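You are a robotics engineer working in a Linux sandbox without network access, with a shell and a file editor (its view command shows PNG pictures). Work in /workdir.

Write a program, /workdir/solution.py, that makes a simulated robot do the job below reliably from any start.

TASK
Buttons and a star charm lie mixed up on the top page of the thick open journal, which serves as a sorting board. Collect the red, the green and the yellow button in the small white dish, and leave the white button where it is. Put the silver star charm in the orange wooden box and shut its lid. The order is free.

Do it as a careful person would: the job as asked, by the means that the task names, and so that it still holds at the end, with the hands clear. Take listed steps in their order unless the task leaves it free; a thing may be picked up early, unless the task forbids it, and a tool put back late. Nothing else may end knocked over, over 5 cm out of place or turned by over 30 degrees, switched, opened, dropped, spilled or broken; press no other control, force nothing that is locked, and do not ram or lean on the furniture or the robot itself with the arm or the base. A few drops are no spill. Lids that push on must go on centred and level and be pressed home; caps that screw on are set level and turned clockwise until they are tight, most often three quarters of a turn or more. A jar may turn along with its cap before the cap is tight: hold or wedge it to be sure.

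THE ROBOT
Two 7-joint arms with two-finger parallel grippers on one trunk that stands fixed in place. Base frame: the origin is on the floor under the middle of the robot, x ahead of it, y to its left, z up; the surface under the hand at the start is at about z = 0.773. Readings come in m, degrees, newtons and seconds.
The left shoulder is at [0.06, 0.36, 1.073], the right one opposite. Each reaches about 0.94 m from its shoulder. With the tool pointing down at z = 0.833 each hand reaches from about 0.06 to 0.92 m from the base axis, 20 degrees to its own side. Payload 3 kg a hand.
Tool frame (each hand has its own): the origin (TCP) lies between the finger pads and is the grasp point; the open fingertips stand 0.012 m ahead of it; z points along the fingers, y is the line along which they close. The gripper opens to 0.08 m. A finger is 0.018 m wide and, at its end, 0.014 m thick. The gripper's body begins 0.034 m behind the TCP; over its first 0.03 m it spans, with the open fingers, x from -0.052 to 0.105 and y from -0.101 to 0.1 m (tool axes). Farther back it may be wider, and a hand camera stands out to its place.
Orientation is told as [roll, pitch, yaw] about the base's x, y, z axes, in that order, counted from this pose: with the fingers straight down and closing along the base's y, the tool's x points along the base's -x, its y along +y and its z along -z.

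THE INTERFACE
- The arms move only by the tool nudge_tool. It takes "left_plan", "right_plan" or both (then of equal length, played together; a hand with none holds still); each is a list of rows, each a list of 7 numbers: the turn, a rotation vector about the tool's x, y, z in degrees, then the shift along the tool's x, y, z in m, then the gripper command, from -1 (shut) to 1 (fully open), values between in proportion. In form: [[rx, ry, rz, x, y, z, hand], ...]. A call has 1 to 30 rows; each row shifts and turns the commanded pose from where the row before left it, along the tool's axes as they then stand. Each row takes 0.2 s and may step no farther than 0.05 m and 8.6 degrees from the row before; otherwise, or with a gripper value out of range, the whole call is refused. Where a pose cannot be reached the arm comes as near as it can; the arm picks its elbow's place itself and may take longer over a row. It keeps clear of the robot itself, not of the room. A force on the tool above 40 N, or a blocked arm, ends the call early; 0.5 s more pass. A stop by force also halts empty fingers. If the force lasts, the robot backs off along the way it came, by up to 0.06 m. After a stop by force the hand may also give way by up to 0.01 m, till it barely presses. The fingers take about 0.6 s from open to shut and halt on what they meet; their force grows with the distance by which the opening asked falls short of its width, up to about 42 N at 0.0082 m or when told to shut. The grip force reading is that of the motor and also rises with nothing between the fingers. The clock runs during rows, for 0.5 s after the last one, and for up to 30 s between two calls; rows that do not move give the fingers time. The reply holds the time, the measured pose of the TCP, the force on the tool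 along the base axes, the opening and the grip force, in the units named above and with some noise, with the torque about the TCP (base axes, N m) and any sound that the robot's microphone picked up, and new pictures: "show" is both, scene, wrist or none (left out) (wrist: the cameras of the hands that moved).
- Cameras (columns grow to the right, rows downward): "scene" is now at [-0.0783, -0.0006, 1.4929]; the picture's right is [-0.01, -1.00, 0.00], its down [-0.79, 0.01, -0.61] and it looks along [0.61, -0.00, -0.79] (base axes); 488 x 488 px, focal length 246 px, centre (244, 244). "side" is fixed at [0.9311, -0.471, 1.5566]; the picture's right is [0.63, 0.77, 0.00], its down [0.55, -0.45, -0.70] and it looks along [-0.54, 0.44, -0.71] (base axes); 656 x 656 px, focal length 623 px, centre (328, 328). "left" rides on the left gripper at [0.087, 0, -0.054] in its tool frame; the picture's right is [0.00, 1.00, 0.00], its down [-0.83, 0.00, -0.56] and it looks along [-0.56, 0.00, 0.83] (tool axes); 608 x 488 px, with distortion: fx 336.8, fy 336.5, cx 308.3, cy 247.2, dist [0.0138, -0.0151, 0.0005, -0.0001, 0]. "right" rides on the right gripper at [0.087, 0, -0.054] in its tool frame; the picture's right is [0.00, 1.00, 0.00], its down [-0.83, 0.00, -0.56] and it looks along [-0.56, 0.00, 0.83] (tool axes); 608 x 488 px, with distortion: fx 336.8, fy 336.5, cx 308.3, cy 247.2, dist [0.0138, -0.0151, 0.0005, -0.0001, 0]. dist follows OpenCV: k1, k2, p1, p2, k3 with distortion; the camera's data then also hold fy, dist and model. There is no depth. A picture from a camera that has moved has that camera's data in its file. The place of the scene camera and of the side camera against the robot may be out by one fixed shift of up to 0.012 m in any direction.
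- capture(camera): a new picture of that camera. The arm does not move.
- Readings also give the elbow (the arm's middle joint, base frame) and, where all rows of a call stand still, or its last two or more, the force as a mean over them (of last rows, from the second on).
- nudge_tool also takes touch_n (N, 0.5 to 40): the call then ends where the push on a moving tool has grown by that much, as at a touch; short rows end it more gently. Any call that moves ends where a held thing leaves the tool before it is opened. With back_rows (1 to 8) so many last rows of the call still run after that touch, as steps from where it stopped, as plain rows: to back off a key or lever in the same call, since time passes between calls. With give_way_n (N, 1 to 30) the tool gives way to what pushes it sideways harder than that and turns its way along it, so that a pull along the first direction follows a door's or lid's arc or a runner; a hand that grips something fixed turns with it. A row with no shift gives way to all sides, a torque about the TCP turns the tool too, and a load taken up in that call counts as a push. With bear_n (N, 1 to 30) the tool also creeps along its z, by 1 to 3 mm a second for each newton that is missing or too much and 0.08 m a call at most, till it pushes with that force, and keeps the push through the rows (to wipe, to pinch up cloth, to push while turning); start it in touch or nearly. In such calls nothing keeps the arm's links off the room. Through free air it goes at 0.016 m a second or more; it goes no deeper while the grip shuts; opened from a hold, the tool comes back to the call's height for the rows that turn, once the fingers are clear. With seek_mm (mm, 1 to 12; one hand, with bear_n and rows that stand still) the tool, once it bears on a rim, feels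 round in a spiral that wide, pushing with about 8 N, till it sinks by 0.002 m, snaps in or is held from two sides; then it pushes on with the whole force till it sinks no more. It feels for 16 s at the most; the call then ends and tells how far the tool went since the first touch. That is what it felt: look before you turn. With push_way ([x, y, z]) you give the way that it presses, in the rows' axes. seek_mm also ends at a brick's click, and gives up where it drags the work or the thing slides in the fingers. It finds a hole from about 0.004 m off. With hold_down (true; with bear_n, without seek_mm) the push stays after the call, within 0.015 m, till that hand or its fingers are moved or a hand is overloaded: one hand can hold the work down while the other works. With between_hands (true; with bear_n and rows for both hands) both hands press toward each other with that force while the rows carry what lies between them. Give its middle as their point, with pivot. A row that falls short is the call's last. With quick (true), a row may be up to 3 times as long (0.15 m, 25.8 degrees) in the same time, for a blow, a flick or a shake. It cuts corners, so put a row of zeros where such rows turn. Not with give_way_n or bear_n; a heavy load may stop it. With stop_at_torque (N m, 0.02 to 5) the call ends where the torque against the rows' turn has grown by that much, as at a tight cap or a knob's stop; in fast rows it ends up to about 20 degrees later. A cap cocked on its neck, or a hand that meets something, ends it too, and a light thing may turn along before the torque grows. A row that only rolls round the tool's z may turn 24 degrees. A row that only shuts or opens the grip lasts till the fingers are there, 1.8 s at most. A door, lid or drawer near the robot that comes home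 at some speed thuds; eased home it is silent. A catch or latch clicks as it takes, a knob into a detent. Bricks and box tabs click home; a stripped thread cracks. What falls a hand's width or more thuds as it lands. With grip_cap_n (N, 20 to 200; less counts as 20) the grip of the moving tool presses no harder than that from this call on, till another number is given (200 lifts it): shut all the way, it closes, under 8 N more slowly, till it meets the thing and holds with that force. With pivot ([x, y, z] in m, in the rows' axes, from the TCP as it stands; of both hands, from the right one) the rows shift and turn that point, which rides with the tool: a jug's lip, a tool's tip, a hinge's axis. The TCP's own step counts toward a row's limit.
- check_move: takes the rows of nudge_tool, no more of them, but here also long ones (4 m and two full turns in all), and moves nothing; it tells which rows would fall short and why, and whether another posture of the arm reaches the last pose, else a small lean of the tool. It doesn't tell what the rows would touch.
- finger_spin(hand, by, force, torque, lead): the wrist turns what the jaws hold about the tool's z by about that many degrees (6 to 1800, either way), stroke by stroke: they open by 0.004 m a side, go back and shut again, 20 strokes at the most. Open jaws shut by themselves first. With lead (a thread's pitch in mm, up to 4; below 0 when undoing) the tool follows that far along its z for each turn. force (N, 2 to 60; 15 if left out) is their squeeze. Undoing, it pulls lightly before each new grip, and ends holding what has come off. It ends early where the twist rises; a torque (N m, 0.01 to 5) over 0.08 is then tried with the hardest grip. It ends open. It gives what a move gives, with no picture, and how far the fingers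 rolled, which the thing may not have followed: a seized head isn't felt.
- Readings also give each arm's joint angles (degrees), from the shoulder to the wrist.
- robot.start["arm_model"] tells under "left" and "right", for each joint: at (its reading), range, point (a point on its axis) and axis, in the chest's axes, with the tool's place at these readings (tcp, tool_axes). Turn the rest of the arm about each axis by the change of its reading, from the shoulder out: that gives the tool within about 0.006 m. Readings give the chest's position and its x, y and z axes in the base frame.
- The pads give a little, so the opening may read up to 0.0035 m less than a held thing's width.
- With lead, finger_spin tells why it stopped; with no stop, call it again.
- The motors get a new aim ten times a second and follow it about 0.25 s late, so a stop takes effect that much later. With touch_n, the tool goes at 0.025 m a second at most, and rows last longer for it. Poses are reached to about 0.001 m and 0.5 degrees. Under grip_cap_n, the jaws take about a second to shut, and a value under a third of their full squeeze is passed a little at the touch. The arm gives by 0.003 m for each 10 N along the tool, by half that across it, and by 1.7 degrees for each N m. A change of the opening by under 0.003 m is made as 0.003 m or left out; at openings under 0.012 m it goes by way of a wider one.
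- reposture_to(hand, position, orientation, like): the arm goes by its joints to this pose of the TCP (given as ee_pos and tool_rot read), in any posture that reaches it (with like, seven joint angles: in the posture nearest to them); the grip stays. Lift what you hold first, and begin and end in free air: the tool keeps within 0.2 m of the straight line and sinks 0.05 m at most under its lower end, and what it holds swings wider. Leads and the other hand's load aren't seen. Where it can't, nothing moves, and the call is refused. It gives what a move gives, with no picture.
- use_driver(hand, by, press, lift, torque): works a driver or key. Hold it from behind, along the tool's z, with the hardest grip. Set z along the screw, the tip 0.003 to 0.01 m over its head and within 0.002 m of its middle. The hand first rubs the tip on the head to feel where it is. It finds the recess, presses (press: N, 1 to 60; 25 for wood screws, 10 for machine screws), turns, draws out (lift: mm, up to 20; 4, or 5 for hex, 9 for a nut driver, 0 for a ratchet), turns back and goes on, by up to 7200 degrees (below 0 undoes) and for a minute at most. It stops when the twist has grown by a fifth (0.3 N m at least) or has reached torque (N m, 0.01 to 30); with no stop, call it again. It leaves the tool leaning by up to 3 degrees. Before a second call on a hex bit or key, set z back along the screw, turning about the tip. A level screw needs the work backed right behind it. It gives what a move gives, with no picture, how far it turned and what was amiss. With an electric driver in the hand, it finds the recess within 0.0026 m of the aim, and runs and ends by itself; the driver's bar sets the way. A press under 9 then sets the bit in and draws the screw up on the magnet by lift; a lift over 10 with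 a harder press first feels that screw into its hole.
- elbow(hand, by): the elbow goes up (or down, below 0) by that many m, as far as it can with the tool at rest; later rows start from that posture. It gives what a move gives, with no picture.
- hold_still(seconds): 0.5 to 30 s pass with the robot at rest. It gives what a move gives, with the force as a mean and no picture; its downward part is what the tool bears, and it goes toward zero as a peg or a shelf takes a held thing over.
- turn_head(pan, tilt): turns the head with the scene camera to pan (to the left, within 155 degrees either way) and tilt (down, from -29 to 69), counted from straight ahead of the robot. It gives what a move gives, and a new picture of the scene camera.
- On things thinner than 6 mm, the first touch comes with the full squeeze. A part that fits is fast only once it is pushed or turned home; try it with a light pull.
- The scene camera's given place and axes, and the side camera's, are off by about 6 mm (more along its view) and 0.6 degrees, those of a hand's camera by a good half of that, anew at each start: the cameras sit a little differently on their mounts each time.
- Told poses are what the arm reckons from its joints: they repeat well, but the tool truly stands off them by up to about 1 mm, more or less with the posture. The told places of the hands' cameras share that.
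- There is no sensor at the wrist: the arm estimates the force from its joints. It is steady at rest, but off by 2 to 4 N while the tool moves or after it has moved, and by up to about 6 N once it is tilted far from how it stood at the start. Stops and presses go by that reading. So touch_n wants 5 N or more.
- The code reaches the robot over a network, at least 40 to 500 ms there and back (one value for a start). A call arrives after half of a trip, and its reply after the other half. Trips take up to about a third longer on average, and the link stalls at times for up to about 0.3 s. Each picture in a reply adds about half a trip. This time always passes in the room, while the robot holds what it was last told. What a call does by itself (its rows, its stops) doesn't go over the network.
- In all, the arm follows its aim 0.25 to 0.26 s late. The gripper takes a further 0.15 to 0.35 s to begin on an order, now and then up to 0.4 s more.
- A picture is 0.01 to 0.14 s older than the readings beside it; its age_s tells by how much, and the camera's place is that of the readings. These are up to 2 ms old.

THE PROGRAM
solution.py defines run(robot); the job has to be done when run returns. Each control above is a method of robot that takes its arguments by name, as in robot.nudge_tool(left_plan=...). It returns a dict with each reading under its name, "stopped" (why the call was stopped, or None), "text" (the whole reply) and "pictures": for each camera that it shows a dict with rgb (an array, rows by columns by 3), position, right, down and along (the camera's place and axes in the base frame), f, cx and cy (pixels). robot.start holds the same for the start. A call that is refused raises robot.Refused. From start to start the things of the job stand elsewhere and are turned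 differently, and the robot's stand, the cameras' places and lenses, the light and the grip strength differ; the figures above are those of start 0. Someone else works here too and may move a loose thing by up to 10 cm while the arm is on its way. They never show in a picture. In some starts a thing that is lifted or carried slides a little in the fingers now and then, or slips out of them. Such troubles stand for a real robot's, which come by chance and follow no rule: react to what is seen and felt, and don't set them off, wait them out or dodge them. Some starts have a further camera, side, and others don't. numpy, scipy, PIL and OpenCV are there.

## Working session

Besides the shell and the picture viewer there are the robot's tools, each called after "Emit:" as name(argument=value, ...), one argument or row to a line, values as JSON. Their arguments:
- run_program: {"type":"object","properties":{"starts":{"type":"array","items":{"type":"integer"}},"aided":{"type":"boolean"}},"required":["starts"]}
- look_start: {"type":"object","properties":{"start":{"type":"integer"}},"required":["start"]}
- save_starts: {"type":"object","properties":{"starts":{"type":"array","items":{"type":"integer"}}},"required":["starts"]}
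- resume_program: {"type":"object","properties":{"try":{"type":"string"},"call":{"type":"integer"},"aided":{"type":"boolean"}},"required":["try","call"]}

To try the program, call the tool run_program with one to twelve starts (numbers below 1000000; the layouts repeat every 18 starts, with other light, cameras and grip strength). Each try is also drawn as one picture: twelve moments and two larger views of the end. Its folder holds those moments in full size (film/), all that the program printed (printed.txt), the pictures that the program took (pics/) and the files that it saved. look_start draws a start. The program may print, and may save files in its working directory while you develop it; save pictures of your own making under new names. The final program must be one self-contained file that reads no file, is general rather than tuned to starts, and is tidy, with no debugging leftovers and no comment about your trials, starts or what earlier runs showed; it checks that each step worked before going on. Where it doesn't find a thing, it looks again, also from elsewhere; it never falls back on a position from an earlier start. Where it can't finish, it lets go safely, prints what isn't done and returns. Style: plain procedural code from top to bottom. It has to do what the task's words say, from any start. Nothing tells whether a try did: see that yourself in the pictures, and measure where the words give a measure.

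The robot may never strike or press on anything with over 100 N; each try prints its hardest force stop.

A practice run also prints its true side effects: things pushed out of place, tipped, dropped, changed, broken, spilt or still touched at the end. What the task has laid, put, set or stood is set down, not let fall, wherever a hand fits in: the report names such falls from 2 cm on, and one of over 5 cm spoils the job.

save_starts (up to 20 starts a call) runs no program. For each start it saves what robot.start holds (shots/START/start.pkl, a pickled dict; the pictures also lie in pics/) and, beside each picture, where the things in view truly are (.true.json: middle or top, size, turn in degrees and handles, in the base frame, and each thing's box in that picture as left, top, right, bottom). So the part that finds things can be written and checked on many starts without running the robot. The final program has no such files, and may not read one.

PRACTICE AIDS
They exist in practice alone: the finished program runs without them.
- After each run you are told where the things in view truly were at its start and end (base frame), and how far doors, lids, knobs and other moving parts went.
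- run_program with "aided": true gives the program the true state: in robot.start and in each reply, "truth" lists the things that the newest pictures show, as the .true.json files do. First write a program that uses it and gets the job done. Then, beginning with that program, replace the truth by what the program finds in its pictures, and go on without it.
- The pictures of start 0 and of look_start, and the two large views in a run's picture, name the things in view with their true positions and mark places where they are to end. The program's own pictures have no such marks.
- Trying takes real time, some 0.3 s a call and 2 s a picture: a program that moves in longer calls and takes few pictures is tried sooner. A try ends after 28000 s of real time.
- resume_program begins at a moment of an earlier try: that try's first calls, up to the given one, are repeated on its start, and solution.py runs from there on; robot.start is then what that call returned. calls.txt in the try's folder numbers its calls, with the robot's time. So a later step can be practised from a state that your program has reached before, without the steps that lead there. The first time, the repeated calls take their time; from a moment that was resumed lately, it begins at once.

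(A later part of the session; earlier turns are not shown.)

```bash
cd /workdir; cat dev/p2.py
```

```text
def find(view, thing):
    """Poses of "star", "dish", "box" or the button of a colour."""
    if thing in COLOURS:
        return find_buttons(view, thing)
    return {"star": find_stars, "dish": find_dishes, "box": find_boxes}[thing](view)


def at_level(view, pose, z):
    """The pose slid along the line of sight to a level that is known better."""
    ray = pose[:3] - view["pos"]
    return np.r_[view["pos"] + ray * (z - view["pos"][2]) / ray[2], pose[3:]]


def buttons_in_dish(view, dish):
    """Colour and place of each button that shows in the dish."""
    grid = np.mgrid[-0.042:0.042:0.001, -0.042:0.042:0.001].reshape(2, -1).T
    grid = grid[np.linalg.norm(grid, axis=1) < 0.042]
    points = dish[:3] + np.c_[grid, np.full(len(grid), DISH_FLOOR + BUTTON_HEIGHT)]
    pixels = project(view, points)
    hsv, free = sample(view["hsv"], np.round(pixels)), is_free(view, pixels)
    patches = {colour: points[colour_mask(hsv, colour, 0.6) & free] for colour in BUTTONS}
    return {colour: patch.mean(0) for colour, patch in patches.items() if len(patch) > 50}


def is_low_ground(views, points):
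    """For a level grid, where views from three places show the same pattern at about its level or lower."""
    def local(image):
        return cv2.GaussianBlur(image, (0, 0), 2.5)

    grey = [cv2.GaussianBlur(view["log"].mean(2), (0, 0), 1.0) for view in views]
    best = np.zeros(points.shape[:2])
    for z in np.arange(TABLE_Z - 0.006, points[..., 2].max() + 0.02, 0.003):
        level = points * [1, 1, 0] + UP * z
        seen = [cv2.remap(image, project(view, level).astype(np.float32), None, cv2.INTER_LINEAR)
                for view, image in zip(views, grey)]
        first, *others = [image - local(image) for image in seen]
        alike = [2 * local(first * other) / (local(first * first + other * other) + 0.004 ** 2) for other in others]
        best = np.maximum(best, np.min(alike, 0))
    if DEBUG is not None: DEBUG.append((best, seen[0]))
    return best > 0.5


# ---------------------------------------------------------------- the arms
# A hand's posture: place of the TCP, yaw, and lean (a level vector, in degrees, toward which the fingers point).

def orientation(yaw, lean):
    turn = Rotation.from_rotvec(np.cross(lean, UP), degrees=True) * Rotation.from_euler("z", yaw, degrees=True)
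    return turn.as_matrix() @ TOOL_DOWN


def pitched(yaw, pitch):
    """The lean that raises the camera's side of the hand and keeps both fingertips equally high."""
    return -pitch * heading(yaw)


def describe_arm(start, hand):
    """What the planning needs to know about an arm and its camera."""
    model = start["arm_model"][hand]
    shoulder, elbow, wrist = (np.array(model["point"][k]) for k in (1, 3, 5))
    fingers = np.array(model["axis"][6]) * np.sign(np.dot(model["axis"][6], model["tcp"] - wrist))
    length = (model["tcp"] - wrist) @ fingers
    error, score = mount_error(start, hand)
    return {
        "shoulder": start["chest position"] + shoulder @ np.array(start["chest axes"]),
        "span": np.linalg.norm(elbow - shoulder) + np.linalg.norm(wrist - elbow),
        "hand_length": length,
        "wrist_offset": np.linalg.norm(model["tcp"] - wrist - length * fingers),
        "yaw_per_roll": -np.sign(np.dot(model["axis"][6], fingers)),
        "roll_range": np.array(model["range"][6]),
        "opening": start[hand + "_gripper_width"],
        "error": error,
        "error_score": score,
        "gains": white_balance(start["pictures"][hand]),
    }


def bearing(arm, point):
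    return math.degrees(math.atan2(point[1] - arm["shoulder"][1], point[0] - arm["shoulder"][0]))


def yaw_range(arm, point):
    low, high = np.sort(arm["yaw_per_roll"] * arm["roll_range"]) + bearing(arm, point)
    return low + 10, high - 10


def nearest_yaw(arm, point, wanted):
    """The yaw within the wrist's range that comes nearest to the wanted direction."""
    low, high = yaw_range(arm, point)
    return float(np.clip((low + high) / 2 + wrap(wanted - (low + high) / 2), low, high))


def stretch(arm, point, lean):
    """How far the wrist would be from the shoulder, less the arm's span."""
    fingers = orientation(0, lean)[:, 2]
    out = heading(bearing(arm, point))
    out = out - fingers * (out @ fingers)
    wrist = point - arm["hand_length"] * fingers - arm["wrist_offset"] * out / np.linalg.norm(out)
    return np.linalg.norm(wrist - arm["shoulder"]) - arm["span"]


def posture(state, hand):
    arm, reading = state["arms"][hand], state["reading"]
    position, axes = tool_pose(reading, hand)
    level = axes[:, 2] * [1, 1, 0]
    size = np.linalg.norm(level)
    lean = level * math.degrees(math.asin(min(size, 1.0))) / max(size, 1e-9)
    turn = TOOL_DOWN @ orientation(0, lean).T @ axes @ TOOL_DOWN
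    about = bearing(arm, position) + arm["yaw_per_roll"] * reading[hand + "_joint angles"][6]
    return position, about + wrap(math.degrees(math.atan2(turn[1, 0], turn[0, 0])) - about), lean


def move(state, hand, stops, step=0.04, look=False, **options):
    """Go through the stops (place, yaw, lean, opening) in straight lines. False if the robot stopped early."""
    arm = state["arms"][hand]
    last = posture(state, hand) + (stops[0][3],)
    position, axes = tool_pose(state["reading"], hand)
    rows = []
    for stop in stops:
        turn = abs(stop[1] - last[1]) + np.linalg.norm(stop[2] - last[2])
        count = max(1, math.ceil(np.linalg.norm(stop[0] - last[0]) / step), math.ceil(turn / 7.5))
        for k in range(1, count + 1):
            place, yaw, lean, opening = (a + (b - a) * k / count for a, b in zip(last, stop))
            aimed = orientation(yaw, lean)
            rows.append([*Rotation.from_matrix(axes.T @ aimed).as_rotvec(degrees=True),
                         *(axes.T @ (place - position)), np.clip(2 * opening / FULL_OPENING - 1, -1, 1)])
            position, axes = place, aimed
        last = stop
    if look:
        rows += [[0.0] * 6 + rows[-1][6:]] * 2
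    rows = np.array(rows).tolist()
    for first in range(0, len(rows), 30):
        plan = {hand + "_plan": rows[first:first + 30]}
        if look and first + 30 >= len(rows):
            plan["show"] = "wrist"
        state["reading"] = state["robot"].nudge_tool(**plan, **options)
        arm["opening"] = last[3]
        if state["reading"]["stopped"]:
            return False
    return True


def view_of(state, hand):
    """The hand camera's view from where it is now."""
    arm, reading = state["arms"][hand], state["reading"]
    if hand not in (reading.get("pictures") or {}):
        state["reading"] = reading = {**reading, **state["robot"].capture(camera=hand)}
    return hand_view(reading, hand, arm["error"], arm["gains"])


def set_opening(state, hand, opening):
    state["arms"][hand]["opening"] = opening
    row = [0.0] * 6 + [2 * opening / FULL_OPENING - 1]
    state["reading"] = state["robot"].nudge_tool(**{hand + "_plan": [row]})


def holds(state, hand):
    """Whether the shut fingers have a button or the star between them."""
    return state["arms"][hand]["opening"] == 0 and 0.010 < state["reading"][hand + "_gripper_width"] < 0.027


def clear_height(state):
    """The lowest z of the TCP at which the hand passes over the journal and the box."""
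    if state["lid_shut"]:
        return TABLE_Z + PILE_HEIGHT + FINGERTIP + 0.015
    return TABLE_Z + BOX_HEIGHT + BOX_DEPTH + FINGERTIP + 0.02


def travel(state, hand, place, yaw, lean=LEVEL, opening=None, look=False):
    """Go to a posture: up first and down last, unless it is close by. False if something was in the way."""
    now, now_yaw, now_lean = posture(state, hand)
    clear, held = clear_height(state), state["arms"][hand]["opening"]
    goal = (place, yaw, lean, held if opening is None else opening)
    stops = []
    if apart(now, place) > 0.025 or abs(yaw - now_yaw) + np.linalg.norm(lean - now_lean) > 12:
        if now[2] < clear:
            stops.append((np.r_[now[:2], clear], now_yaw, now_lean, held))
        stops.append((np.r_[place[:2], max(place[2], clear)], *goal[1:]))
    if place[2] >= clear:
        return move(state, hand, stops or [goal], look=look)
    if stops and not move(state, hand, stops):
        return False
    return move(state, hand, [goal], step=0.005, look=look, touch_n=10)


def feel_down(state, hand, place, yaw, lean=LEVEL, look=False):
    """Go slowly to the place; True if something was touched on the way."""
    stop = (place, yaw, lean, state["arms"][hand]["opening"])
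    return not move(state, hand, [stop], step=0.003, look=look, touch_n=6)


def park(state, hand):
    """Take the hand out of the way, to its own side."""
    shoulder = state["arms"][hand]["shoulder"]
    place = shoulder + [0.30, math.copysign(0.12, shoulder[1]), 0.0]
    now, yaw, lean = posture(state, hand)
    if np.linalg.norm(now - place) > 0.03:
        opening = state["arms"][hand]["opening"]
        up = np.r_[now[:2], max(now[2], HIGH_Z)]
        move(state, hand, [(up, yaw, lean, opening), (place, 0.0, LEVEL, opening)])


def use(state, hand):
    """Make room for this hand."""
    park(state, "left" if hand == "right" else "right")
    state["hand"] = hand
    return hand


def nearer_hand(state, *points):
    """The hand that is at work, unless the other one reaches these points clearly better."""
    def cost(hand):
        far = max(apart(state["arms"][hand]["shoulder"], point) for point in points)
        return max(far, 0.72) + 0.1 * far + 0.04 * (hand != state["hand"])
    return min(HANDS, key=cost)


# ---------------------------------------------------------------- looking

def survey(state):
    """Look over the table with both hands, and note the dish, the box and the buttons."""
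    views = [view_of(state, hand) for hand in HANDS]
    for hand in HANDS:
        arm = state["arms"][hand]
        place = np.array([0.42, math.copysign(0.22, arm["shoulder"][1]), TABLE_Z + 0.36])
        move(state, hand, [(place, 0.0, -14 * heading(0), FULL_OPENING)], look=True)
        view_of(state, hand)
        error, score = mount_error(state["reading"], hand)
        if score > arm["error_score"]:
            arm.update(error=error, error_score=score)
        views.append(view_of(state, hand))
    for thing in ("dish", "box") + BUTTONS:
        seen = [(np.linalg.norm(pose[:3] - view["pos"]), pose) for view in views for pose in find(view, thing)[:1]]
        if seen:
            state["places"][thing] = min(seen, key=lambda item: item[0])[1]


def look_from_above(state, hand, point, wanted_yaw=None, z=None):
    """A view of the point from over it, or from as near as the arm comes."""
    arm = state["arms"][hand]
    place = np.r_[point[:2], HIGH_Z if z is None else z]
    while stretch(arm, place, LEVEL) > -0.02:
        place -= 0.01 * heading(bearing(arm, place))
    if wanted_yaw is None and apart(place, point) > 0.03:
        wanted_yaw = bearing(arm, place)
    yaw = posture(state, hand)[1]
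    yaw = np.clip(yaw, *yaw_range(arm, place)) if wanted_yaw is None else nearest_yaw(arm, place, wanted_yaw)
    travel(state, hand, place, yaw, opening=None if holds(state, hand) else OPENING, look=True)
    return view_of(state, hand)


def spot(state, view, thing):
    """The thing's pose in this view, or None. Of several, the one nearest to where it was."""
    known = state["places"].get(thing)
    poses = find(view, thing)
    if thing == "star" and not poses and known is not None and len(known) == 4:
        # A faint outline will do where it has the place and the turn that the star was seen to have.
        poses = [pose for pose in find_stars(view, STAR_MAYBE)
                 if apart(pose, known) < 0.015 and abs(wrap(pose[3] - known[3], 72)) < 5]
    LOG(f"spot {thing} {poses[:2]} {[round(float(s), 2) for s, _ in view.get('stars', [])[:3]]}")
    if not poses:
        return None
    pose = poses[0] if known is None else min(poses, key=lambda pose: apart(pose, known))
    state["places"][thing] = at_level(view, pose, max(pose[2], TABLE_Z))
    return state["places"][thing]


def follow_hunch(state, hand, view):
    """The star shows well only from some sides: go round what might be it. Gives pose and view."""
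    for hunch in find_stars(view, STAR_MAYBE)[:2]:
        if any(apart(hunch, other) < 0.02 for other in state["hunches"]):
            continue
        state["hunches"].append(hunch)
        first = posture(state, hand)[1]
        for turn in (-100, 100):
            view = look_from_above(state, hand, hunch, first + turn, max(clear_height(state), hunch[2] + 0.09))
            pose = spot(state, view, "star")
            if pose is not None:
                return pose, view
            if not any(apart(other, hunch) < 0.03 for other in find_stars(view, STAR_MAYBE)):
                break
    return None, view


def expected_place(state, thing):
    """Where the thing was last seen; a small thing that hasn't been seen will lie among the buttons."""
    places = state["places"]
    on_page = [places[name] for name in BUTTONS if name in places and places[name][2] > TABLE_Z + 0.03]
    if thing in places:
        return places[thing][:3]
    if thing not in ("dish", "box") and on_page:
        return np.mean(on_page, 0)
    return np.r_[np.mean(WORK_AREA, 1), TABLE_Z]


def search(state, thing, hand=None):
    """Look for the thing where it was, then round there, then all over the table. Gives pose and view.

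    A hand that carries something does the looking itself.
    """
    near, state["hunches"] = expected_place(state, thing)[:2], []
    grid = [np.array([x, y]) for x in (0.30, 0.48, 0.66) for y in (-0.48, -0.24, 0.0, 0.24, 0.48)]
    looks = [(near, None), (near - [0.10, 0], 0), (near + [0.04, 0], 180), (near - [0, 0.05], 90), (near + [0, 0.05], -90)]
    looks += [(point, 0) for point in sorted(grid, key=lambda point: apart(point + [0.05, 0], near))]
    for point, yaw in looks:
        looker = hand or nearer_hand(state, point)
        if hand and (apart(state["arms"][hand]["shoulder"], point) > 0.85 or not holds(state, hand)):
            continue
        view = look_from_above(state, use(state, looker), np.maximum(point, [0.26, -1]), yaw)
        pose = spot(state, view, thing)
        if pose is None and thing == "star":
            pose, view = follow_hunch(state, looker, view)
        LOG(f"search {thing} {pose}")
        if pose is not None:
            return pose, view
    return None, None


# ---------------------------------------------------------------- picking up

def grasp_place(pose, yaw, pitch):
    """The TCP's place when the fingertips rest on the surface on both sides of the thing."""
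    axes, side = orientation(yaw, pitched(yaw, pitch)), math.copysign(1, pitch)
    low_corner = axes @ [-0.009 * side, 0, FINGERTIP]
    return pose[:3] - low_corner + side * heading(yaw) * (0.009 - 0.005 * min(abs(pitch) / 16, 1))


def ground_round(state, hand, pose):
    """A function that tells how far the ground may rise above a thing's level at points near it."""
< truncated lines 329-386 >
...           if stretch(arm, pose[:3] + UP * FINGERTIP, pitched(yaw, pitch)) < -0.013:
                failed = sum((abs(wrap(yaw - y, 180)) < 25) + 1.0 * (abs(wrap(yaw - y)) < 25 and abs(pitch - p) < 9)
                             for y, p in misses)
                cost = turning + abs(pitch) / 10 + 12 * obstruction(ground, pose, yaw, pitch) + 1.5 * failed
                options.append((cost, yaw, pitch))
    LOG(f"grasp {np.array(min(options, default=0))}")
    return min(options)[1:] if options else None


def close_in(state, hand, thing, pose, view):
    """Bring the open fingers just over the thing, looking at each step. Gives pose, view, yaw and pitch."""
    ground, first, height = ground_round(state, hand, pose), pose, 0.075
    for _ in range(6):
        grasp = choose_grasp(state, hand, thing, pose, view, ground)
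        if grasp is None:
            return None
        yaw, pitch = grasp
        arrived = travel(state, hand, grasp_place(pose, yaw, pitch) + UP * height, yaw, pitched(yaw, pitch),
                         OPENING, look=True)
        view, before = view_of(state, hand), pose
        pose = spot(state, view, thing)
        if pose is None or not arrived:
            state["misses"].append((before, yaw, pitch))
            return None
        if np.linalg.norm(pose[:3] - first[:3]) > 0.04:
            return None
        steady = apart(at_level(view, pose, before[2]), before) < 0.012 and abs(pose[2] - before[2]) < 0.02
        if steady and height < 0.05:
            if thing == "star":
                yaw += wrap(pose[3] + 90 - yaw, 36)
            return pose, view, yaw, pitch
        height = 0.03 if steady else 0.075
    return None


def between_fingers(view, thing, pose):
    """The thing's pose as seen with the fingertips down beside it, or None."""
    if thing == "star":
        seen = fit_star(view, pose)[0]
        return seen if star_score(view, seen) > 0.4 else None
    return next((seen for seen in find_buttons(view, thing) if apart(seen, pose) < 0.03), None)


def pick_up(state, hand, thing, pose, view):
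    """Take the thing from where it lies. True if it is in the fingers."""
    closed_in = close_in(state, hand, thing, pose, view)
    if closed_in is None:
        return False
    pose, view, yaw, pitch = closed_in
    lean = pitched(yaw, pitch)
    state["misses"].append((pose, yaw, pitch))
    for _ in range(3):
        place = grasp_place(pose, yaw, pitch)
        if not travel(state, hand, place + UP * 0.01, yaw, lean):
            return False
        touched = feel_down(state, hand, place - UP * 0.012, yaw, lean, look=True)
        rise = posture(state, hand)[0][2] - place[2]
        if not touched or rise > 0.007:
            return False
        pose = at_level(view, pose, pose[2] + rise)
        low_view = view_of(state, hand)
        seen = between_fingers(low_view, thing, pose)
        if seen is not None:
            pose, view = at_level(low_view, seen, pose[2]), low_view
        off = grasp_place(pose, yaw, pitch) - posture(state, hand)[0]
        LOG(f"touch {thing} rise {rise*1e3:.1f} seen {seen is not None} off {off @ heading(yaw)*1e3:.1f} {off @ heading(yaw + 90)*1e3:.1f} yaw {yaw:.0f} pitch {pitch} pose {pose.round(4)}")
        if abs(off @ heading(yaw)) < 0.002 and abs(off @ heading(yaw + 90)) < 0.004:
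            break
        move(state, hand, [(posture(state, hand)[0] + UP * 0.008, yaw, lean, OPENING)])
    else:
        return False
    set_opening(state, hand, 0.0)
    if holds(state, hand):
        move(state, hand, [(posture(state, hand)[0] + UP * 0.025, yaw, lean, 0.0)], step=0.01)
    LOG(f"grip {state['reading'][hand + '_gripper_width']}")
    if not holds(state, hand):
        return False
    state["misses"].pop()
    return True


# ---------------------------------------------------------------- putting down

def let_go(state, hand):
    """Open just enough to free what is held, and rise straight up."""
    opening = state["reading"][hand + "_gripper_width"] + 0.008
    set_opening(state, hand, opening)
    place, yaw, lean = posture(state, hand)
    move(state, hand, [(place + UP * 0.03, yaw, lean, opening)], step=0.015)


def hover_over(state, hand, thing, z, yaw_for):
    """With something in the fingers, come to rest over the dish or the box. Gives its pose and the view."""
    arm = state["arms"][hand]
    for _ in range(6):
        before = state["places"][thing]
        yaw = yaw_for(before)
        if stretch(arm, np.r_[before[:2], TABLE_Z + FINGERTIP], LEVEL) > -0.003:
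            break
        travel(state, hand, np.r_[before[:2], z], yaw, look=True)
        if not holds(state, hand):
            break
        view = view_of(state, hand)
        pose = spot(state, view, thing)
        if pose is None:
            pose, view = search(state, thing, hand)
        if pose is None:
            break
        if apart(pose, before) < 0.025 and abs(yaw_for(pose) - yaw) < 15:
            return pose, view
    return None, None


def put_in_dish(state, hand):
    """Set the held button down on a free part of the dish's floor."""
    arm = state["arms"][hand]
    for _ in range(3):
        dish, view = hover_over(state, hand, "dish", clear_height(state),
                                lambda pose: np.clip(posture(state, hand)[1], *yaw_range(arm, pose)))
        if dish is None:
            return False
        others, now, options = buttons_in_dish(view, dish).values(), posture(state, hand)[1], []
        for yaw in np.arange(*yaw_range(arm, dish), 10):
            for side in (1, -1):
                point = dish + side * 0.0135 * heading(yaw)
                crowding = sum(abs(apart(point, other) - 0.0245) for other in others)
                options.append((200 * crowding + abs(yaw - now) / 200, yaw, tuple(point)))
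        _, yaw, point = min(options)
        place = np.array(point) + UP * (DISH_FLOOR + FINGERTIP + 0.0055)
        if travel(state, hand, place + UP * DISH_HEIGHT, yaw) and holds(state, hand):
            feel_down(state, hand, place, yaw, look=True)
        if not holds(state, hand):
            return False
        view = view_of(state, hand)
        rim = circle_edges(dish + UP * DISH_HEIGHT, 0.85 * DISH_RADIUS)[:, 0]
        pixels = project(view, rim)
        pale = np.mean(sample(view["hsv"], pixels[is_free(view, pixels)])[:, 1] < 0.28)
        LOG(f"dish {dish.round(4)} rise {(posture(state, hand)[0][2] - place[2])*1e3:.1f} pale {pale:.2f}")
        if pale > 0.8 and posture(state, hand)[0][2] < place[2] + 0.01:
            let_go(state, hand)
            return True
        move(state, hand, [(np.r_[place[:2], clear_height(state)], yaw, LEVEL, 0.0)])
    return False


def put_in_box(state, hand):
    """Set the held star down in the box, with the hand's flat side toward the open lid."""
    arm = state["arms"][hand]
    for _ in range(3):
        box, view = hover_over(state, hand, "box", clear_height(state) + 0.01,
                               lambda pose: nearest_yaw(arm, pose, pose[3]))
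        if box is None:
            return False
        yaw = nearest_yaw(arm, box, box[3])
        place = box[:3] - 0.012 * heading(box[3]) + UP * (BOX_FLOOR + FINGERTIP + 0.0045)
        if travel(state, hand, np.r_[place[:2], clear_height(state)], yaw) and holds(state, hand):
            feel_down(state, hand, place, yaw, look=True)
        if not holds(state, hand):
            return False
        view = view_of(state, hand)
        orange = colour_mask(view["hsv"], "orange")[(box_mask(view, box) & view["free"]) > 0].mean()
        LOG(f"box {box.round(4)} yaw {yaw:.0f} rise {(posture(state, hand)[0][2] - place[2])*1e3:.1f} orange {orange:.2f}")
        if orange > 0.8 and posture(state, hand)[0][2] < place[2] + 0.012:
            let_go(state, hand)
            return True
        move(state, hand, [(np.r_[place[:2], clear_height(state)], yaw, LEVEL, 0.0)])
    return False


def put_aside(state, hand):
    """Set down what is still held where it was picked up, or else where the hand is."""
    place, yaw, lean = posture(state, hand)
    if "picked" in state["arms"][hand]:
        place, yaw, lean = state["arms"][hand]["picked"]
        travel(state, hand, place + UP * 0.03, yaw, lean)
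    feel_down(state, hand, np.r_[place[:2], TABLE_Z + FINGERTIP - 0.005], yaw, lean)
    let_go(state, hand)


# ---------------------------------------------------------------- the steps of the job

def carry(state, hand, thing, pose, view, put):
    """Pick the thing up and put it down; note where to look for it afterwards."""
    if pick_up(state, use(state, hand), thing, pose, view):
        state["arms"][hand]["picked"] = posture(state, hand)
        done = put(state, hand)
        LOG(f"put {thing} {done} at {posture(state, hand)[0]}")
        if not done and holds(state, hand):
            put_aside(state, hand)
        state["places"][thing] = np.r_[posture(state, hand)[0][:2], TABLE_Z]
        return done
    LOG(f"pick {thing} failed")
    set_opening(state, hand, OPENING)
    place, yaw, lean = posture(state, hand)
    move(state, hand, [(np.r_[place[:2], max(place[2], clear_height(state))], yaw, lean, OPENING)])
    return False


def in_box(box, pose):
    ahead, along, _ = box_axes(box) @ (pose[:3] - box[:3])
    return abs(ahead) < BOX_DEPTH / 2 - 0.008 and abs(along) < BOX_LENGTH / 2 - 0.008


def star_hand(state, star, box):
    """The hand that best reaches both the star and the box, and can face the lid."""
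    def cost(hand):
        arm = state["arms"][hand]
        far = max(stretch(arm, np.r_[p[:2], p[2] + FINGERTIP], LEVEL) for p in (star, box))
        askew = abs(wrap(nearest_yaw(arm, box, box[3]) - box[3]))
        return askew / 10 + 100 * max(far + 0.015, 0) + apart(arm["shoulder"], box) + 0.3 * (hand != state["hand"])
    return min(HANDS, key=cost)


def star_seen_in_box(state, hand):
    """Look into the box, from two heights if need be."""
    for z in (clear_height(state), clear_height(state) + 0.05):
        box = state["places"]["box"]
        view = look_from_above(state, hand, box[:3] + 0.03 * heading(box[3]), box[3], z)
        box = spot(state, view, "box")
        if box is not None and any(in_box(box, at_level(view, pose, box[2] + BOX_FLOOR)) for pose in find_stars(view)):
            return True
    return False


def box_the_star(state):
    for _ in range(ATTEMPTS):
        if "box" not in state["places"] and search(state, "box")[0] is None:
            return False
        use(state, star_hand(state, expected_place(state, "star"), state["places"]["box"]))
        star, view = search(state, "star")
        if star is None:
            return False
        box = state["places"]["box"]
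        hand = star_hand(state, star, box)
        if in_box(box, at_level(view, star, box[2] + BOX_FLOOR)) or carry(state, hand, "star", star, view, put_in_box):
            if star_seen_in_box(state, use(state, hand)):
                return True
    return False


def shut_lid(state):
    """Tip the lid over from behind with the shut fingers, then feel that it lies flat."""
    for _ in range(4):
        box = state["places"]["box"]
        hand = use(state, nearer_hand(state, box))
        yaw = np.clip(posture(state, hand)[1], *yaw_range(state["arms"][hand], box))
        top = box[:3] + UP * (BOX_HEIGHT + LID_THICKNESS + FINGERTIP)
        behind, over = (top + heading(box[3]) * back + UP * 0.045 for back in (BOX_DEPTH / 2 + 0.06, 0.005))
        travel(state, hand, np.r_[behind[:2], clear_height(state)], yaw, opening=0.0, look=True)
        seen = spot(state, view_of(state, hand), "box")
        if seen is None:
            seen = search(state, "box")[0]
        LOG(f"lid box {seen} was {box}")
        if seen is None:
            return False
        if apart(seen, box) > 0.01 or abs(wrap(seen[3] - box[3])) > 8 or not travel(state, hand, behind, yaw, opening=0.0):
            continue
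        top -= 0.012 * heading(box[3])
        move(state, hand, [(over, yaw, LEVEL, 0.0), (top + UP * 0.015, yaw, LEVEL, 0.0)], step=0.005)
        touched = feel_down(state, hand, top - UP * 0.006, yaw)
        LOG(f"lid touched {touched} rise {(posture(state, hand)[0][2] - top[2])*1e3:.1f}")
        if touched and abs(posture(state, hand)[0][2] - top[2]) < 0.005:
            state["places"]["box"] = np.r_[box[:4], 0.0]
            state["lid_shut"] = True
            return True
    return False


def look_into_dish(state, hand, expected):
    """The colours that lie in the dish. Glare can hide a colour, so look from other sides for expected ones."""
    inside = set()
    for turn in (0, 90, 90):
        before, yaw = state["places"]["dish"], posture(state, hand)[1] + turn
        view = look_from_above(state, use(state, hand), before, yaw, clear_height(state) + 0.02)
        dish = spot(state, view, "dish")
        if dish is None:
            dish, view = search(state, "dish")
        if dish is None:
            break
        for colour, place in buttons_in_dish(view, dish).items():
            state["places"][colour] = place
            inside.add(colour)
        if inside >= expected:
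            break
    return inside


def collect_buttons(state):
    """Gives the colours that are not in the dish at the end."""
    if "dish" not in state["places"] and search(state, "dish")[0] is None:
        return list(BUTTONS)
    tries, inside = dict.fromkeys(BUTTONS, 0), set()
    while True:
        wanted = [colour for colour in BUTTONS if colour not in inside and tries[colour] < ATTEMPTS]
        if not wanted:
            return [colour for colour in BUTTONS if colour not in inside]
        colour, dish = wanted[0], state["places"]["dish"]
        tries[colour] += 1
        use(state, nearer_hand(state, dish, expected_place(state, colour)))
        pose, view = search(state, colour)
        if pose is None:
            tries[colour] = ATTEMPTS
            continue
        hand = nearer_hand(state, pose, dish)
        if apart(pose, dish) < DISH_RADIUS - 0.008 or carry(state, hand, colour, pose, view, put_in_dish):
            inside = look_into_dish(state, hand, inside | {colour})
            LOG(f"inside {inside}")


def run(robot):
    state = {
        "robot": robot,
        "reading": robot.start,
        "arms": {hand: describe_arm(robot.start, hand) for hand in HANDS},
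        "places": {},
        "hand": None,
        "hunches": [],
        "misses": [],
        "lid_shut": False,
    }
    survey(state)
    LOG(f"survey {state['places']}")
    left_undone = []
    if not box_the_star(state):
        left_undone.append("the star is not in the box, and the lid is open")
    elif not shut_lid(state):
        left_undone.append("the lid is not shut")
    left_undone += [f"the {colour} button is not in the dish" for colour in collect_buttons(state)]
    for hand in HANDS:
        park(state, hand)
    print("Not done: " + "; ".join(left_undone) + "." if left_undone else "Done.")
```

```bash
cd /workdir; sed -n 322,392p dev/p2.py; cat dev/drop.py dev/dl.py dev/gm.py dev/wrap.py dev/rv.py dev/tr.sh; ls runs; ls /workdir
```

```text
    axes, side = orientation(yaw, pitched(yaw, pitch)), math.copysign(1, pitch)
    low_corner = axes @ [-0.009 * side, 0, FINGERTIP]
    return pose[:3] - low_corner + side * heading(yaw) * (0.009 - 0.005 * min(abs(pitch) / 16, 1))


def ground_round(state, hand, pose):
    """A function that tells how far the ground may rise above a thing's level at points near it."""
    cell, half = 0.002, 80
    grid = np.mgrid[-half:half + 1, -half:half + 1] * cell
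    points = pose[:3] + np.stack([grid[0], grid[1], 0 * grid[0]], -1)
    heights = np.zeros(points.shape[:2])
    if pose[2] < TABLE_Z + 0.04:
        yaw = posture(state, hand)[1]
        first = look_from_above(state, hand, pose[:3] - 0.04 * heading(yaw), yaw)
        place, yaw, _ = posture(state, hand)
        inward = bearing(state["arms"][hand], place) + 180
        views = [first] + [look_from_above(state, hand, place + 0.04 * heading(inward + turn), yaw) for turn in (45, -45)]
        heights[~is_low_ground(views, points)] = TABLE_Z + PILE_HEIGHT - pose[2]
    solids = list(box_parts(state["places"]["box"])) if "box" in state["places"] else []
    if "dish" in state["places"]:
        solids.append(circle_edges(state["places"]["dish"] + UP * DISH_HEIGHT, DISH_RADIUS)[:, 0])
    for solid in sorted(solids, key=lambda solid: solid[:, 2].max()):
        fill_hull(heights, (solid - pose[:3])[:, 1::-1] / cell + half, max(solid[:, 2].max() + 0.004 - pose[2], 0))
    if DEBUG is not None: DEBUG.append((heights,))
    return lambda at: sample(heights, np.round((at - pose[:3])[:, 1::-1] / cell + half))


def obstruction(ground, pose, yaw, pitch):
    """The shares of the fingers, of the hand's body and of the camera's line of sight that the ground is in the way of."""
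    place, axes = grasp_place(pose, yaw, pitch), orientation(yaw, pitched(yaw, pitch))
    fingers = np.r_[corners((-0.009, 0, 0.009), (-0.032, -0.025, -0.018, 0.018, 0.025, 0.032), (FINGERTIP,)),
                    corners((-0.012, 0.012), (-0.04, -0.025, 0.025, 0.04), (-0.012,))]
    body = corners(np.linspace(-0.052, 0.105, 9), np.linspace(-0.1, 0.1, 11), (-0.034,))
    sight = np.linspace(pose[:3], place + UP * 0.03 + axes @ [0.087, 0, -0.054], 20)[3:]
    return sum(np.clip((ground(points) + pose[2] - points[:, 2] - 0.001) / 0.004, 0, 1).mean()
               for points in (place + fingers @ axes.T, place + body @ axes.T, sight))


def clutter(view, pose, yaw):
    """How much the ground under the two fingers differs from the ground right round the thing."""
    ring = project(view, circle_edges(pose[:3], 0.017)[:, 0])
    ground = np.median(sample(view["log"], ring), 0)
    worst = 0.0
    for side in (1, -1):
        foot = corners(np.linspace(-0.011, 0.011, 8), side * np.linspace(0.017, 0.036, 8), (0.002,))
        pixels = project(view, pose[:3] + foot @ np.array([heading(yaw), heading(yaw + 90), UP]))
        change = sample(view["log"], pixels) - ground
        differs = np.linalg.norm(change - 0.7 * change.mean(1, keepdims=True), axis=1)
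        worst = max(worst, np.mean(np.minimum(differs / 0.2, 1) * is_free(view, pixels)))
    return worst


def choose_grasp(state, hand, thing, pose, view, ground):
    """Yaw and pitch that reach the thing, with room for the hand and little turning; or None."""
    arm = state["arms"][hand]
    low, high = yaw_range(arm, pose)
    now = posture(state, hand)[1]
    # The star is held with one point against one pad and the two opposite points against the other.
    first, every = (pose[3] + 90, 36) if thing == "star" else (now, 9)
    misses = [(y, p) for place, y, p in state["misses"] if apart(pose, place) < 0.015]
    options = []
    for yaw in np.arange(low + (first - low) % every, high, every):
        turning = abs(yaw - now) / 200 + 4 * clutter(view, pose, yaw)
        for pitch in range(-15, 31, 3):
            if stretch(arm, pose[:3] + UP * FINGERTIP, pitched(yaw, pitch)) < -0.013:
                failed = sum((abs(wrap(yaw - y, 180)) < 25) + 1.0 * (abs(wrap(yaw - y)) < 25 and abs(pitch - p) < 9)
                             for y, p in misses)
                cost = turning + abs(pitch) / 10 + 12 * obstruction(ground, pose, yaw, pitch) + 1.5 * failed
                options.append((cost, yaw, pitch))
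    LOG(f"grasp {np.array(min(options, default=0))}")
    return min(options)[1:] if options else None


# ---- dev: drop each thing once, at a chosen place relative to where it was picked up
def _dropper(put):
    def f(state, hand):
        arm=state['arms'][hand]; at=arm['picked'][0]
        n=state.setdefault('_n',0); state['_n']+=1
        if 'org' not in state: state['org']=at.copy()
        if at[2]<.83 or state.get('_last') is not None and state['_last']==put.__name__+str(state.get('_k',0)): 
            state['_k']=state.get('_k',0)+1; state['_last']=None
            return put(state,hand)
        k=state.get('_k',0); state['_last']=put.__name__+str(k)
        spot_=DROPS[k%len(DROPS)]
        if spot_ is None:
            state['_k']=k+1; state['_last']=None; return put(state,hand)
        p=np.r_[state['org'][:2]+spot_,clear_height(state)]
        pos,yaw,lean=posture(state,hand)
        travel(state,hand,p,np.clip(yaw,*yaw_range(arm,p)))
        set_opening(state,hand,0.03); set_opening(state,hand,0.0)
        LOG(f'DROPPED at {p}')
        return False
    f.__name__=put.__name__
    return f
put_in_box=_dropper(put_in_box); put_in_dish=_dropper(put_in_dish)
DROPS=[(-0.075,-0.02),(-0.065,-0.075),(0.03,-0.125),(0.09,-0.11)]
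from rv import *
import re
def maps(run,S):
    R=load(run); d=sorted(glob.glob(f'/workdir/runs/{run}*'))[0]; T=open(d+'/trace.txt').read().split('\n'); n=0; out=[]
    arms={h:S['describe_arm'](R[0],h) for h in ('left','right')}
    for k,l in enumerate(T):
        m=re.match(r'  \[(\d+)\]',l)
        if m: n=int(m[1])
        m=re.match(r'search (star|red|green|yellow) \[(.*)\]',l)
        if m:
            pose=np.array(m[2].split(),float)
            if pose[2]>=.8: continue
            ids=[i for i in range(n+1,min(n+8,len(R))) if R[i].get('pictures')][:3]
            h=list(R[ids[0]]['pictures'])[0]
            views=[S['hand_view'](R[i],h,arms[h]['error'],arms[h]['gains']) for i in ids]
            grid=np.mgrid[-80:81,-80:81]*.002; pts=pose[:3]+np.stack([grid[0],grid[1],0*grid[0]],-1)
            out.append((n,views,pts,cv2.remap(np.ascontiguousarray(R[ids[0]]['pictures'][h]['rgb'][...,::-1]),S['project'](views[0],pts).astype(np.float32),None,1)))
    return R,out
if __name__=='__main__':
    S=sol(); R,M=maps(sys.argv[1],S); ims=[];L=[]
    for n,views,pts,top in M:
        S['DEBUG']=[]; low=S['is_low_ground'](views,pts); best=S['DEBUG'][0][0]
        o=top.copy(); o[~low]=o[~low]*.5+[0,0,127]; cv2.circle(o,(80,80),6,(0,255,0),1)
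        ims+=[o[::-1,::-1],(np.clip(best,0,1)*255).astype(np.uint8)[::-1,::-1]]; L+=[n,'']
    for a in sys.argv[2:]:
        ims.append(cv2.resize(np.ascontiguousarray(list(R[int(a)]['pictures'].values())[0]['rgb'][88:,104:504,::-1]),(161,161),interpolation=cv2.INTER_AREA)); L.append(a)
    mont(ims,4,2,labels=L)


# ---- dev wrapper
import pickle as _pk, time as _time
_TR=[]; _CALLS=[]; np.set_printoptions(precision=4,suppress=True,linewidth=300)
def LOG(s): _TR.append(str(s))
class _R:
    def __init__(s,r): s.r=r; s.start=r.start; s.Refused=r.Refused; s.n=0
    def __getattr__(s,name):
        def f(**k):
            out=getattr(s.r,name)(**k); s.n+=1
            _CALLS.append((name,k,{a:(b if a!='pictures' else {c:dict(p,rgb=cv2.imencode('.png',p['rgb'])[1]) for c,p in (b or {}).items()}) for a,b in out.items()}))
            h='left' if 'left_plan' in k or k.get('camera')=='left' else 'right'
            snd=[l for l in out['text'].split('\n') if l.startswith('heard')]
            _TR.append(f"  [{s.n}] {name[:5]} {h} n{len(k.get(h+'_plan',[]))} t{out.get('t')} {out.get(h+'_ee_pos')} {out.get(h+'_tool_rot')} w{out.get(h+'_gripper_width')} {'PIC' if out.get('pictures') else ''} {snd or ''} {(out.get('stopped') or '')[:90]}")
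            return out
        return f
_run=run
def run(robot):
    try: _run(_R(robot))
    finally:
        open('trace.txt','w').write('\n'.join(_TR)+'\n'); _pk.dump((robot.start,_CALLS),open('calls.pkl','wb'))
"""helpers to load a run: from rv import *"""
import pickle, sys, glob, cv2, numpy as np
sys.path.insert(0,'/workdir/dev')
from mont import mont
np.set_printoptions(precision=4,suppress=True,linewidth=200)
def sol():
    ns={}
    exec(open('/workdir/dev/p1.py').read()+'\n\n'+open('/workdir/dev/p2.py').read()+'\ndef LOG(s): pass\n',ns)
    return ns
def load(run):
    d=run if '/' in run else sorted(glob.glob(f'/workdir/runs/{run}*'))[0]
    start,calls=pickle.load(open(d+'/calls.pkl','rb'))
    out=[start]
    for n,k,r in calls:
        if r.get('pictures'):
            r['pictures']={c:dict(p,rgb=cv2.imdecode(p['rgb'],1)) for c,p in r['pictures'].items()}
        r['_name']=n; r['_k']=k
        out.append(r)
    return out
if __name__=='__main__':
    R=load(sys.argv[1]); cols=int(sys.argv[2]); sc=float(sys.argv[3]); ims=[]
    for a in sys.argv[4:]:
        for c,p in (R[int(a)].get('pictures') or {}).items():
            im=np.ascontiguousarray(p['rgb'][...,:3][...,::-1]).copy(); cv2.putText(im,f'{a} {c}',(5,25),0,0.9,(0,0,255),2); ims.append(im)
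    mont(ims,cols,sc)
#!/bin/bash
# short trace: LOG lines + stops/sounds
for d in "$@"; do for f in /workdir/runs/$d*/trace.txt; do echo "== $f $(tail -1 $f | grep -o ' t[0-9.]*')"; awk '/^  \[/{n=$1; if($0~/heard/ || ($0~/stopped/ && $0!~/as much as was asked/)) print; next}{print n,$0}' $f | grep -v -E 'survey' | sed -E 's/array//g; s/ +/ /g' | cut -c1-${W:-150}; done; done
002_start0
003_start10
003_start16
003_start3
003_start4
004_start0
005_start0
006_start1
006_start2
006_start3
006_start4
007_start10
007_start5
007_start6
007_start7
007_start8
007_start9
008_start1018
008_start11
008_start12
008_start13
008_start14
008_start15
008_start16
008_start17
008_start2019
008_start3020
009_start0
dev
pics
runs
shots
solution.py
start0
summ.py
```

```bash
cd /workdir; W=170 dev/tr.sh 009 | head -120; cd dev; python3 gm.py 009
```

```text
== /workdir/runs/009_start0/trace.txt  t328.6
[4] spot star [] [0.3, 0.22, 0.18]
[5] spot star [] [0.29, 0.02, 0.0]
[6] spot star [([ 0.6638, 0.0416, 0.8125, 53.9356])] [0.64, 0.0, 0.0]
[6] search star [ 0.6638 0.0416 0.8125 53.9356]
[6] grasp [ 0.5855 -216.0644 0. ]
[7] spot star [([ 0.6707, 0.038 , 0.8254, 53.9465])] [0.5, 0.0, 0.0]
[7] grasp [ 0.7522 -216.0535 0. ]
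[8] spot star [([ 0.6707, 0.0377, 0.825 , 53.823 ])] [0.51, 0.0, -0.04]
[10] touch star rise -1.9 seen True off 1.6 0.7 yaw -216 pitch 0 pose [ 0.6688 0.0389 0.8231 53.8581]
[12] grip 0.0204
 [14] nudge left n1 t42.9 [0.5949, 0.0186, 0.8897] [0.0, 0.2, 143.9] w0.0303 ['heard: thud'] 
[15] DROPPED at [0.5953 0.0182 0.89 ]
[15] put star False at [0.5949 0.0186 0.8896]
[16] spot star [([ 0.5898, 0.0227, 0.7568, 54.2576])] [0.69, 0.04, 0.03]
[16] search star [ 0.5907 0.022 0.76 54.2576]
[19] grasp [ 6.746 36.2576 0. ]
[22] spot star [([ 0.5923, 0.0177, 0.7767, 54.1288])] [0.31, 0.19, 0.0]
[22] grasp [ 6.1507 36.1288 0. ]
[23] spot star [([ 0.5946, 0.0197, 0.7725, 54.586 ])] [0.45, 0.16, 0.08]
[25] touch star rise 3.6 seen True off -4.2 0.6 yaw 37 pitch 0 pose [ 0.5916 0.0178 0.7761 53.569 ]
[28] touch star rise 0.1 seen True off -1.0 0.0 yaw 37 pitch 0 pose [ 0.5915 0.0176 0.7762 53.7796]
[29] grip 0.0
[29] pick star failed
[32] spot star [([ 0.5993, 0.02 , 0.7575, 58.038 ])] [0.19, 0.0, 0.0]
[32] search star [ 0.5986 0.0195 0.76 58.038 ]
[35] grasp [3.9201 4.038 0. ]
[37] spot star [([ 0.5961, 0.0176, 0.772 , 53.1463])] [0.44, 0.15, 0.0]
[37] grasp [ 4.29 -0.8537 0. ]
[38] spot star [([ 0.5943, 0.0174, 0.7748, 54.1455])] [0.47, 0.26, 0.02]
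[40] touch star rise 2.4 seen False off -1.9 -0.4 yaw 0 pitch 0 pose [ 0.592 0.0175 0.7772 54.1455]
[41] grip 0.0
[41] pick star failed
[44] spot star [([ 0.601 , 0.0167, 0.7545, 54.3981])] [0.74, 0.08, 0.0]
[44] search star [ 0.5991 0.0168 0.76 54.3981]
[47] grasp [ 4.6551 0.3981 -9. ]
[49] spot star [([ 0.5927, 0.0176, 0.7768, 53.6016])] [0.33, 0.32, 0.03]
[49] grasp [ 5.8012 -0.3984 -9. ]
[50] spot star [([ 0.5939, 0.0175, 0.7749, 53.7218])] [0.52, 0.41, 0.14]
[52] touch star rise -1.3 seen True off 2.5 0.0 yaw -0 pitch -9 pose [ 0.5959 0.0173 0.7735 53.6448]
[55] touch star rise 0.2 seen True off -0.3 -0.0 yaw -0 pitch -9 pose [ 0.596 0.0174 0.7737 53.7213]
[57] grip 0.0197
[58] spot box [([ 0.483 , 0.2603, 0.7593, 280.5162, 110. ])] []
[61] box [ 0.4829 0.2607 0.76 280.5162 110. ] yaw -79 rise -0.8 orange 0.93
[63] put star True at [0.4806 0.2731 0.8091]
[64] spot box [([ 0.4829, 0.2613, 0.7585, 280.7132, 110. ])] []
[65] spot box [([ 0.4831, 0.2614, 0.76 , 280.614 , 110. ])] []
[65] lid box [ 0.4831 0.2614 0.76 280.614 110. ] was [ 0.4828 0.2617 0.76 280.7132 110. ]
 [67] nudge left n25 t158.0 [0.4803, 0.273, 0.822] [0.4, 0.1, -79.4] w0.0 ['heard: thud'] 
[68] lid touched True rise 0.0
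[70] spot red [([ 0.6657, -0.0241, 0.8213])] []
[70] search red [ 0.6657 -0.0241 0.8213]
[70] grasp [ 0.941 63.1998 0. ]
[71] spot red [([ 0.6677, -0.0235, 0.8197])] []
[71] grasp [ 0.6328 63.3001 0. ]
[72] spot red [([ 0.6675, -0.0232, 0.8204])] []
[74] touch red rise 1.8 seen True off -2.0 -0.1 yaw 63 pitch 0 pose [ 0.667 -0.0246 0.8222]
[77] touch red rise -0.1 seen True off -0.0 -0.5 yaw 63 pitch 0 pose [ 0.6672 -0.0245 0.8221]
[79] grip 0.0201
[82] DROPPED at [ 0.6053 -0.0368 0.857 ]
[82] put red False at [ 0.6054 -0.0373 0.8567]
[83] spot red [([ 0.605 , -0.04 , 0.7765])] []
[83] search red [ 0.605 -0.04 0.7765]
[86] grasp [ 1.3413 45.3 0. ]
[87] spot red [([ 0.6056, -0.0384, 0.7721])] []
[87] grasp [ 1.4112 36.2998 3. ]
[89] spot red [([ 0.6063, -0.0371, 0.7713])] []
[91] touch red rise 1.7 seen True off -2.0 -0.7 yaw 36 pitch 3 pose [ 0.6053 -0.0383 0.7729]
[94] touch red rise -0.1 seen True off 0.3 -0.2 yaw 36 pitch 3 pose [ 0.6055 -0.0377 0.7728]
[96] grip 0.0201
[97] spot dish [([ 0.4731, -0.3088, 0.7586])] []
[99] dish [ 0.4725 -0.3093 0.76 ] rise 0.6 pale 1.00
[101] put red True at [ 0.4608 -0.3174 0.8116]
[102] spot dish [([ 0.4727, -0.3087, 0.7584])] []
[102] inside {'red'}
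[103] spot green [([ 0.7253, -0.0085, 0.8197])] []
[103] search green [ 0.7253 -0.0085 0.8197]
[103] grasp [ 0.6108 74.1003 0. ]
[104] spot green [([ 0.7256, -0.0071, 0.8189])] []
[104] grasp [ 0.401 83.0999 0. ]
[105] spot green [([ 0.7258, -0.0065, 0.8198])] []
[107] touch green rise 2.1 seen True off -1.3 0.7 yaw 83 pitch 0 pose [ 0.7253 -0.0084 0.8219]
[109] grip 0.0197
[112] DROPPED at [ 0.7003 -0.0868 0.857 ]
[112] put green False at [ 0.6997 -0.0867 0.857 ]
[113] spot green [([ 0.6999, -0.0894, 0.7759])] []
[113] search green [ 0.6999 -0.0894 0.7759]
[116] grasp [ 2.7356 74.1999 3. ]
[117] spot green [([ 0.7003, -0.0874, 0.7731])] []
[117] grasp [ 2.6919 74.1056 3. ]
[118] spot green [([ 0.7004, -0.087 , 0.7734])] []
[120] touch green rise 2.2 seen True off -1.4 -0.2 yaw 74 pitch 3 pose [ 0.7001 -0.0883 0.7755]
[122] grip 0.0201
[123] spot dish [([ 0.4739, -0.309 , 0.7587])] []
[126] dish [ 0.4737 -0.3097 0.76 ] rise -0.3 pale 1.00
[128] put green True at [ 0.4709 -0.2969 0.8108]
[129] spot dish [([ 0.4741, -0.3088, 0.7583])] []
[129] inside {'green', 'red'}
[130] spot yellow [([0.7837, 0.0075, 0.8205])] []
[130] search yellow [0.7837 0.0075 0.8205]
[130] grasp [ 2.0185 80.1 -9. ]
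[131] spot yellow [([0.7833, 0.0086, 0.8197])] []
[131] grasp [ 1.9738 52.9157 -6. ]
[132] spot yellow [([0.7839, 0.0087, 0.8202])] []
[134] touch yellow rise 1.6 seen True off -0.8 -0.1 yaw 53 pitch -6 pose [0.7833 0.0077 0.8217]
[136] grip 0.0201
[139] DROPPED at [ 0.7603 -0.0718 0.857 ]
[139] put yellow False at [ 0.7602 -0.0709 0.8571]
[140] spot yellow [([ 0.7542, -0.0728, 0.7777])] []
[140] search yellow [ 0.7542 -0.0728 0.7777]
[143] grasp [ 2.5619 79.9003 -6. ]
[144] spot yellow [([ 0.7555, -0.0703, 0.7728])] []
[144] grasp [ 2.7124 88.9 -6. ]
[145] spot yellow [([ 0.7554, -0.0689, 0.7726])] []
[147] touch yellow rise 2.3 seen True off -2.2 -0.4 yaw 89 pitch -6 pose [ 0.7564 -0.0707 0.7748]
[150] touch yellow rise 0.1 seen True off -0.1 1.4 yaw 89 pitch -6 pose [ 0.7554 -0.0703 0.7749]
[152] grip 0.0201
[153] spot dish [([ 0.4739, -0.3087, 0.7585])] []
[156] dish [ 0.4739 -0.3096 0.76 ] rise 0.5 pale 0.93
[158] put yellow True at [ 0.4856 -0.3152 0.8112]
```

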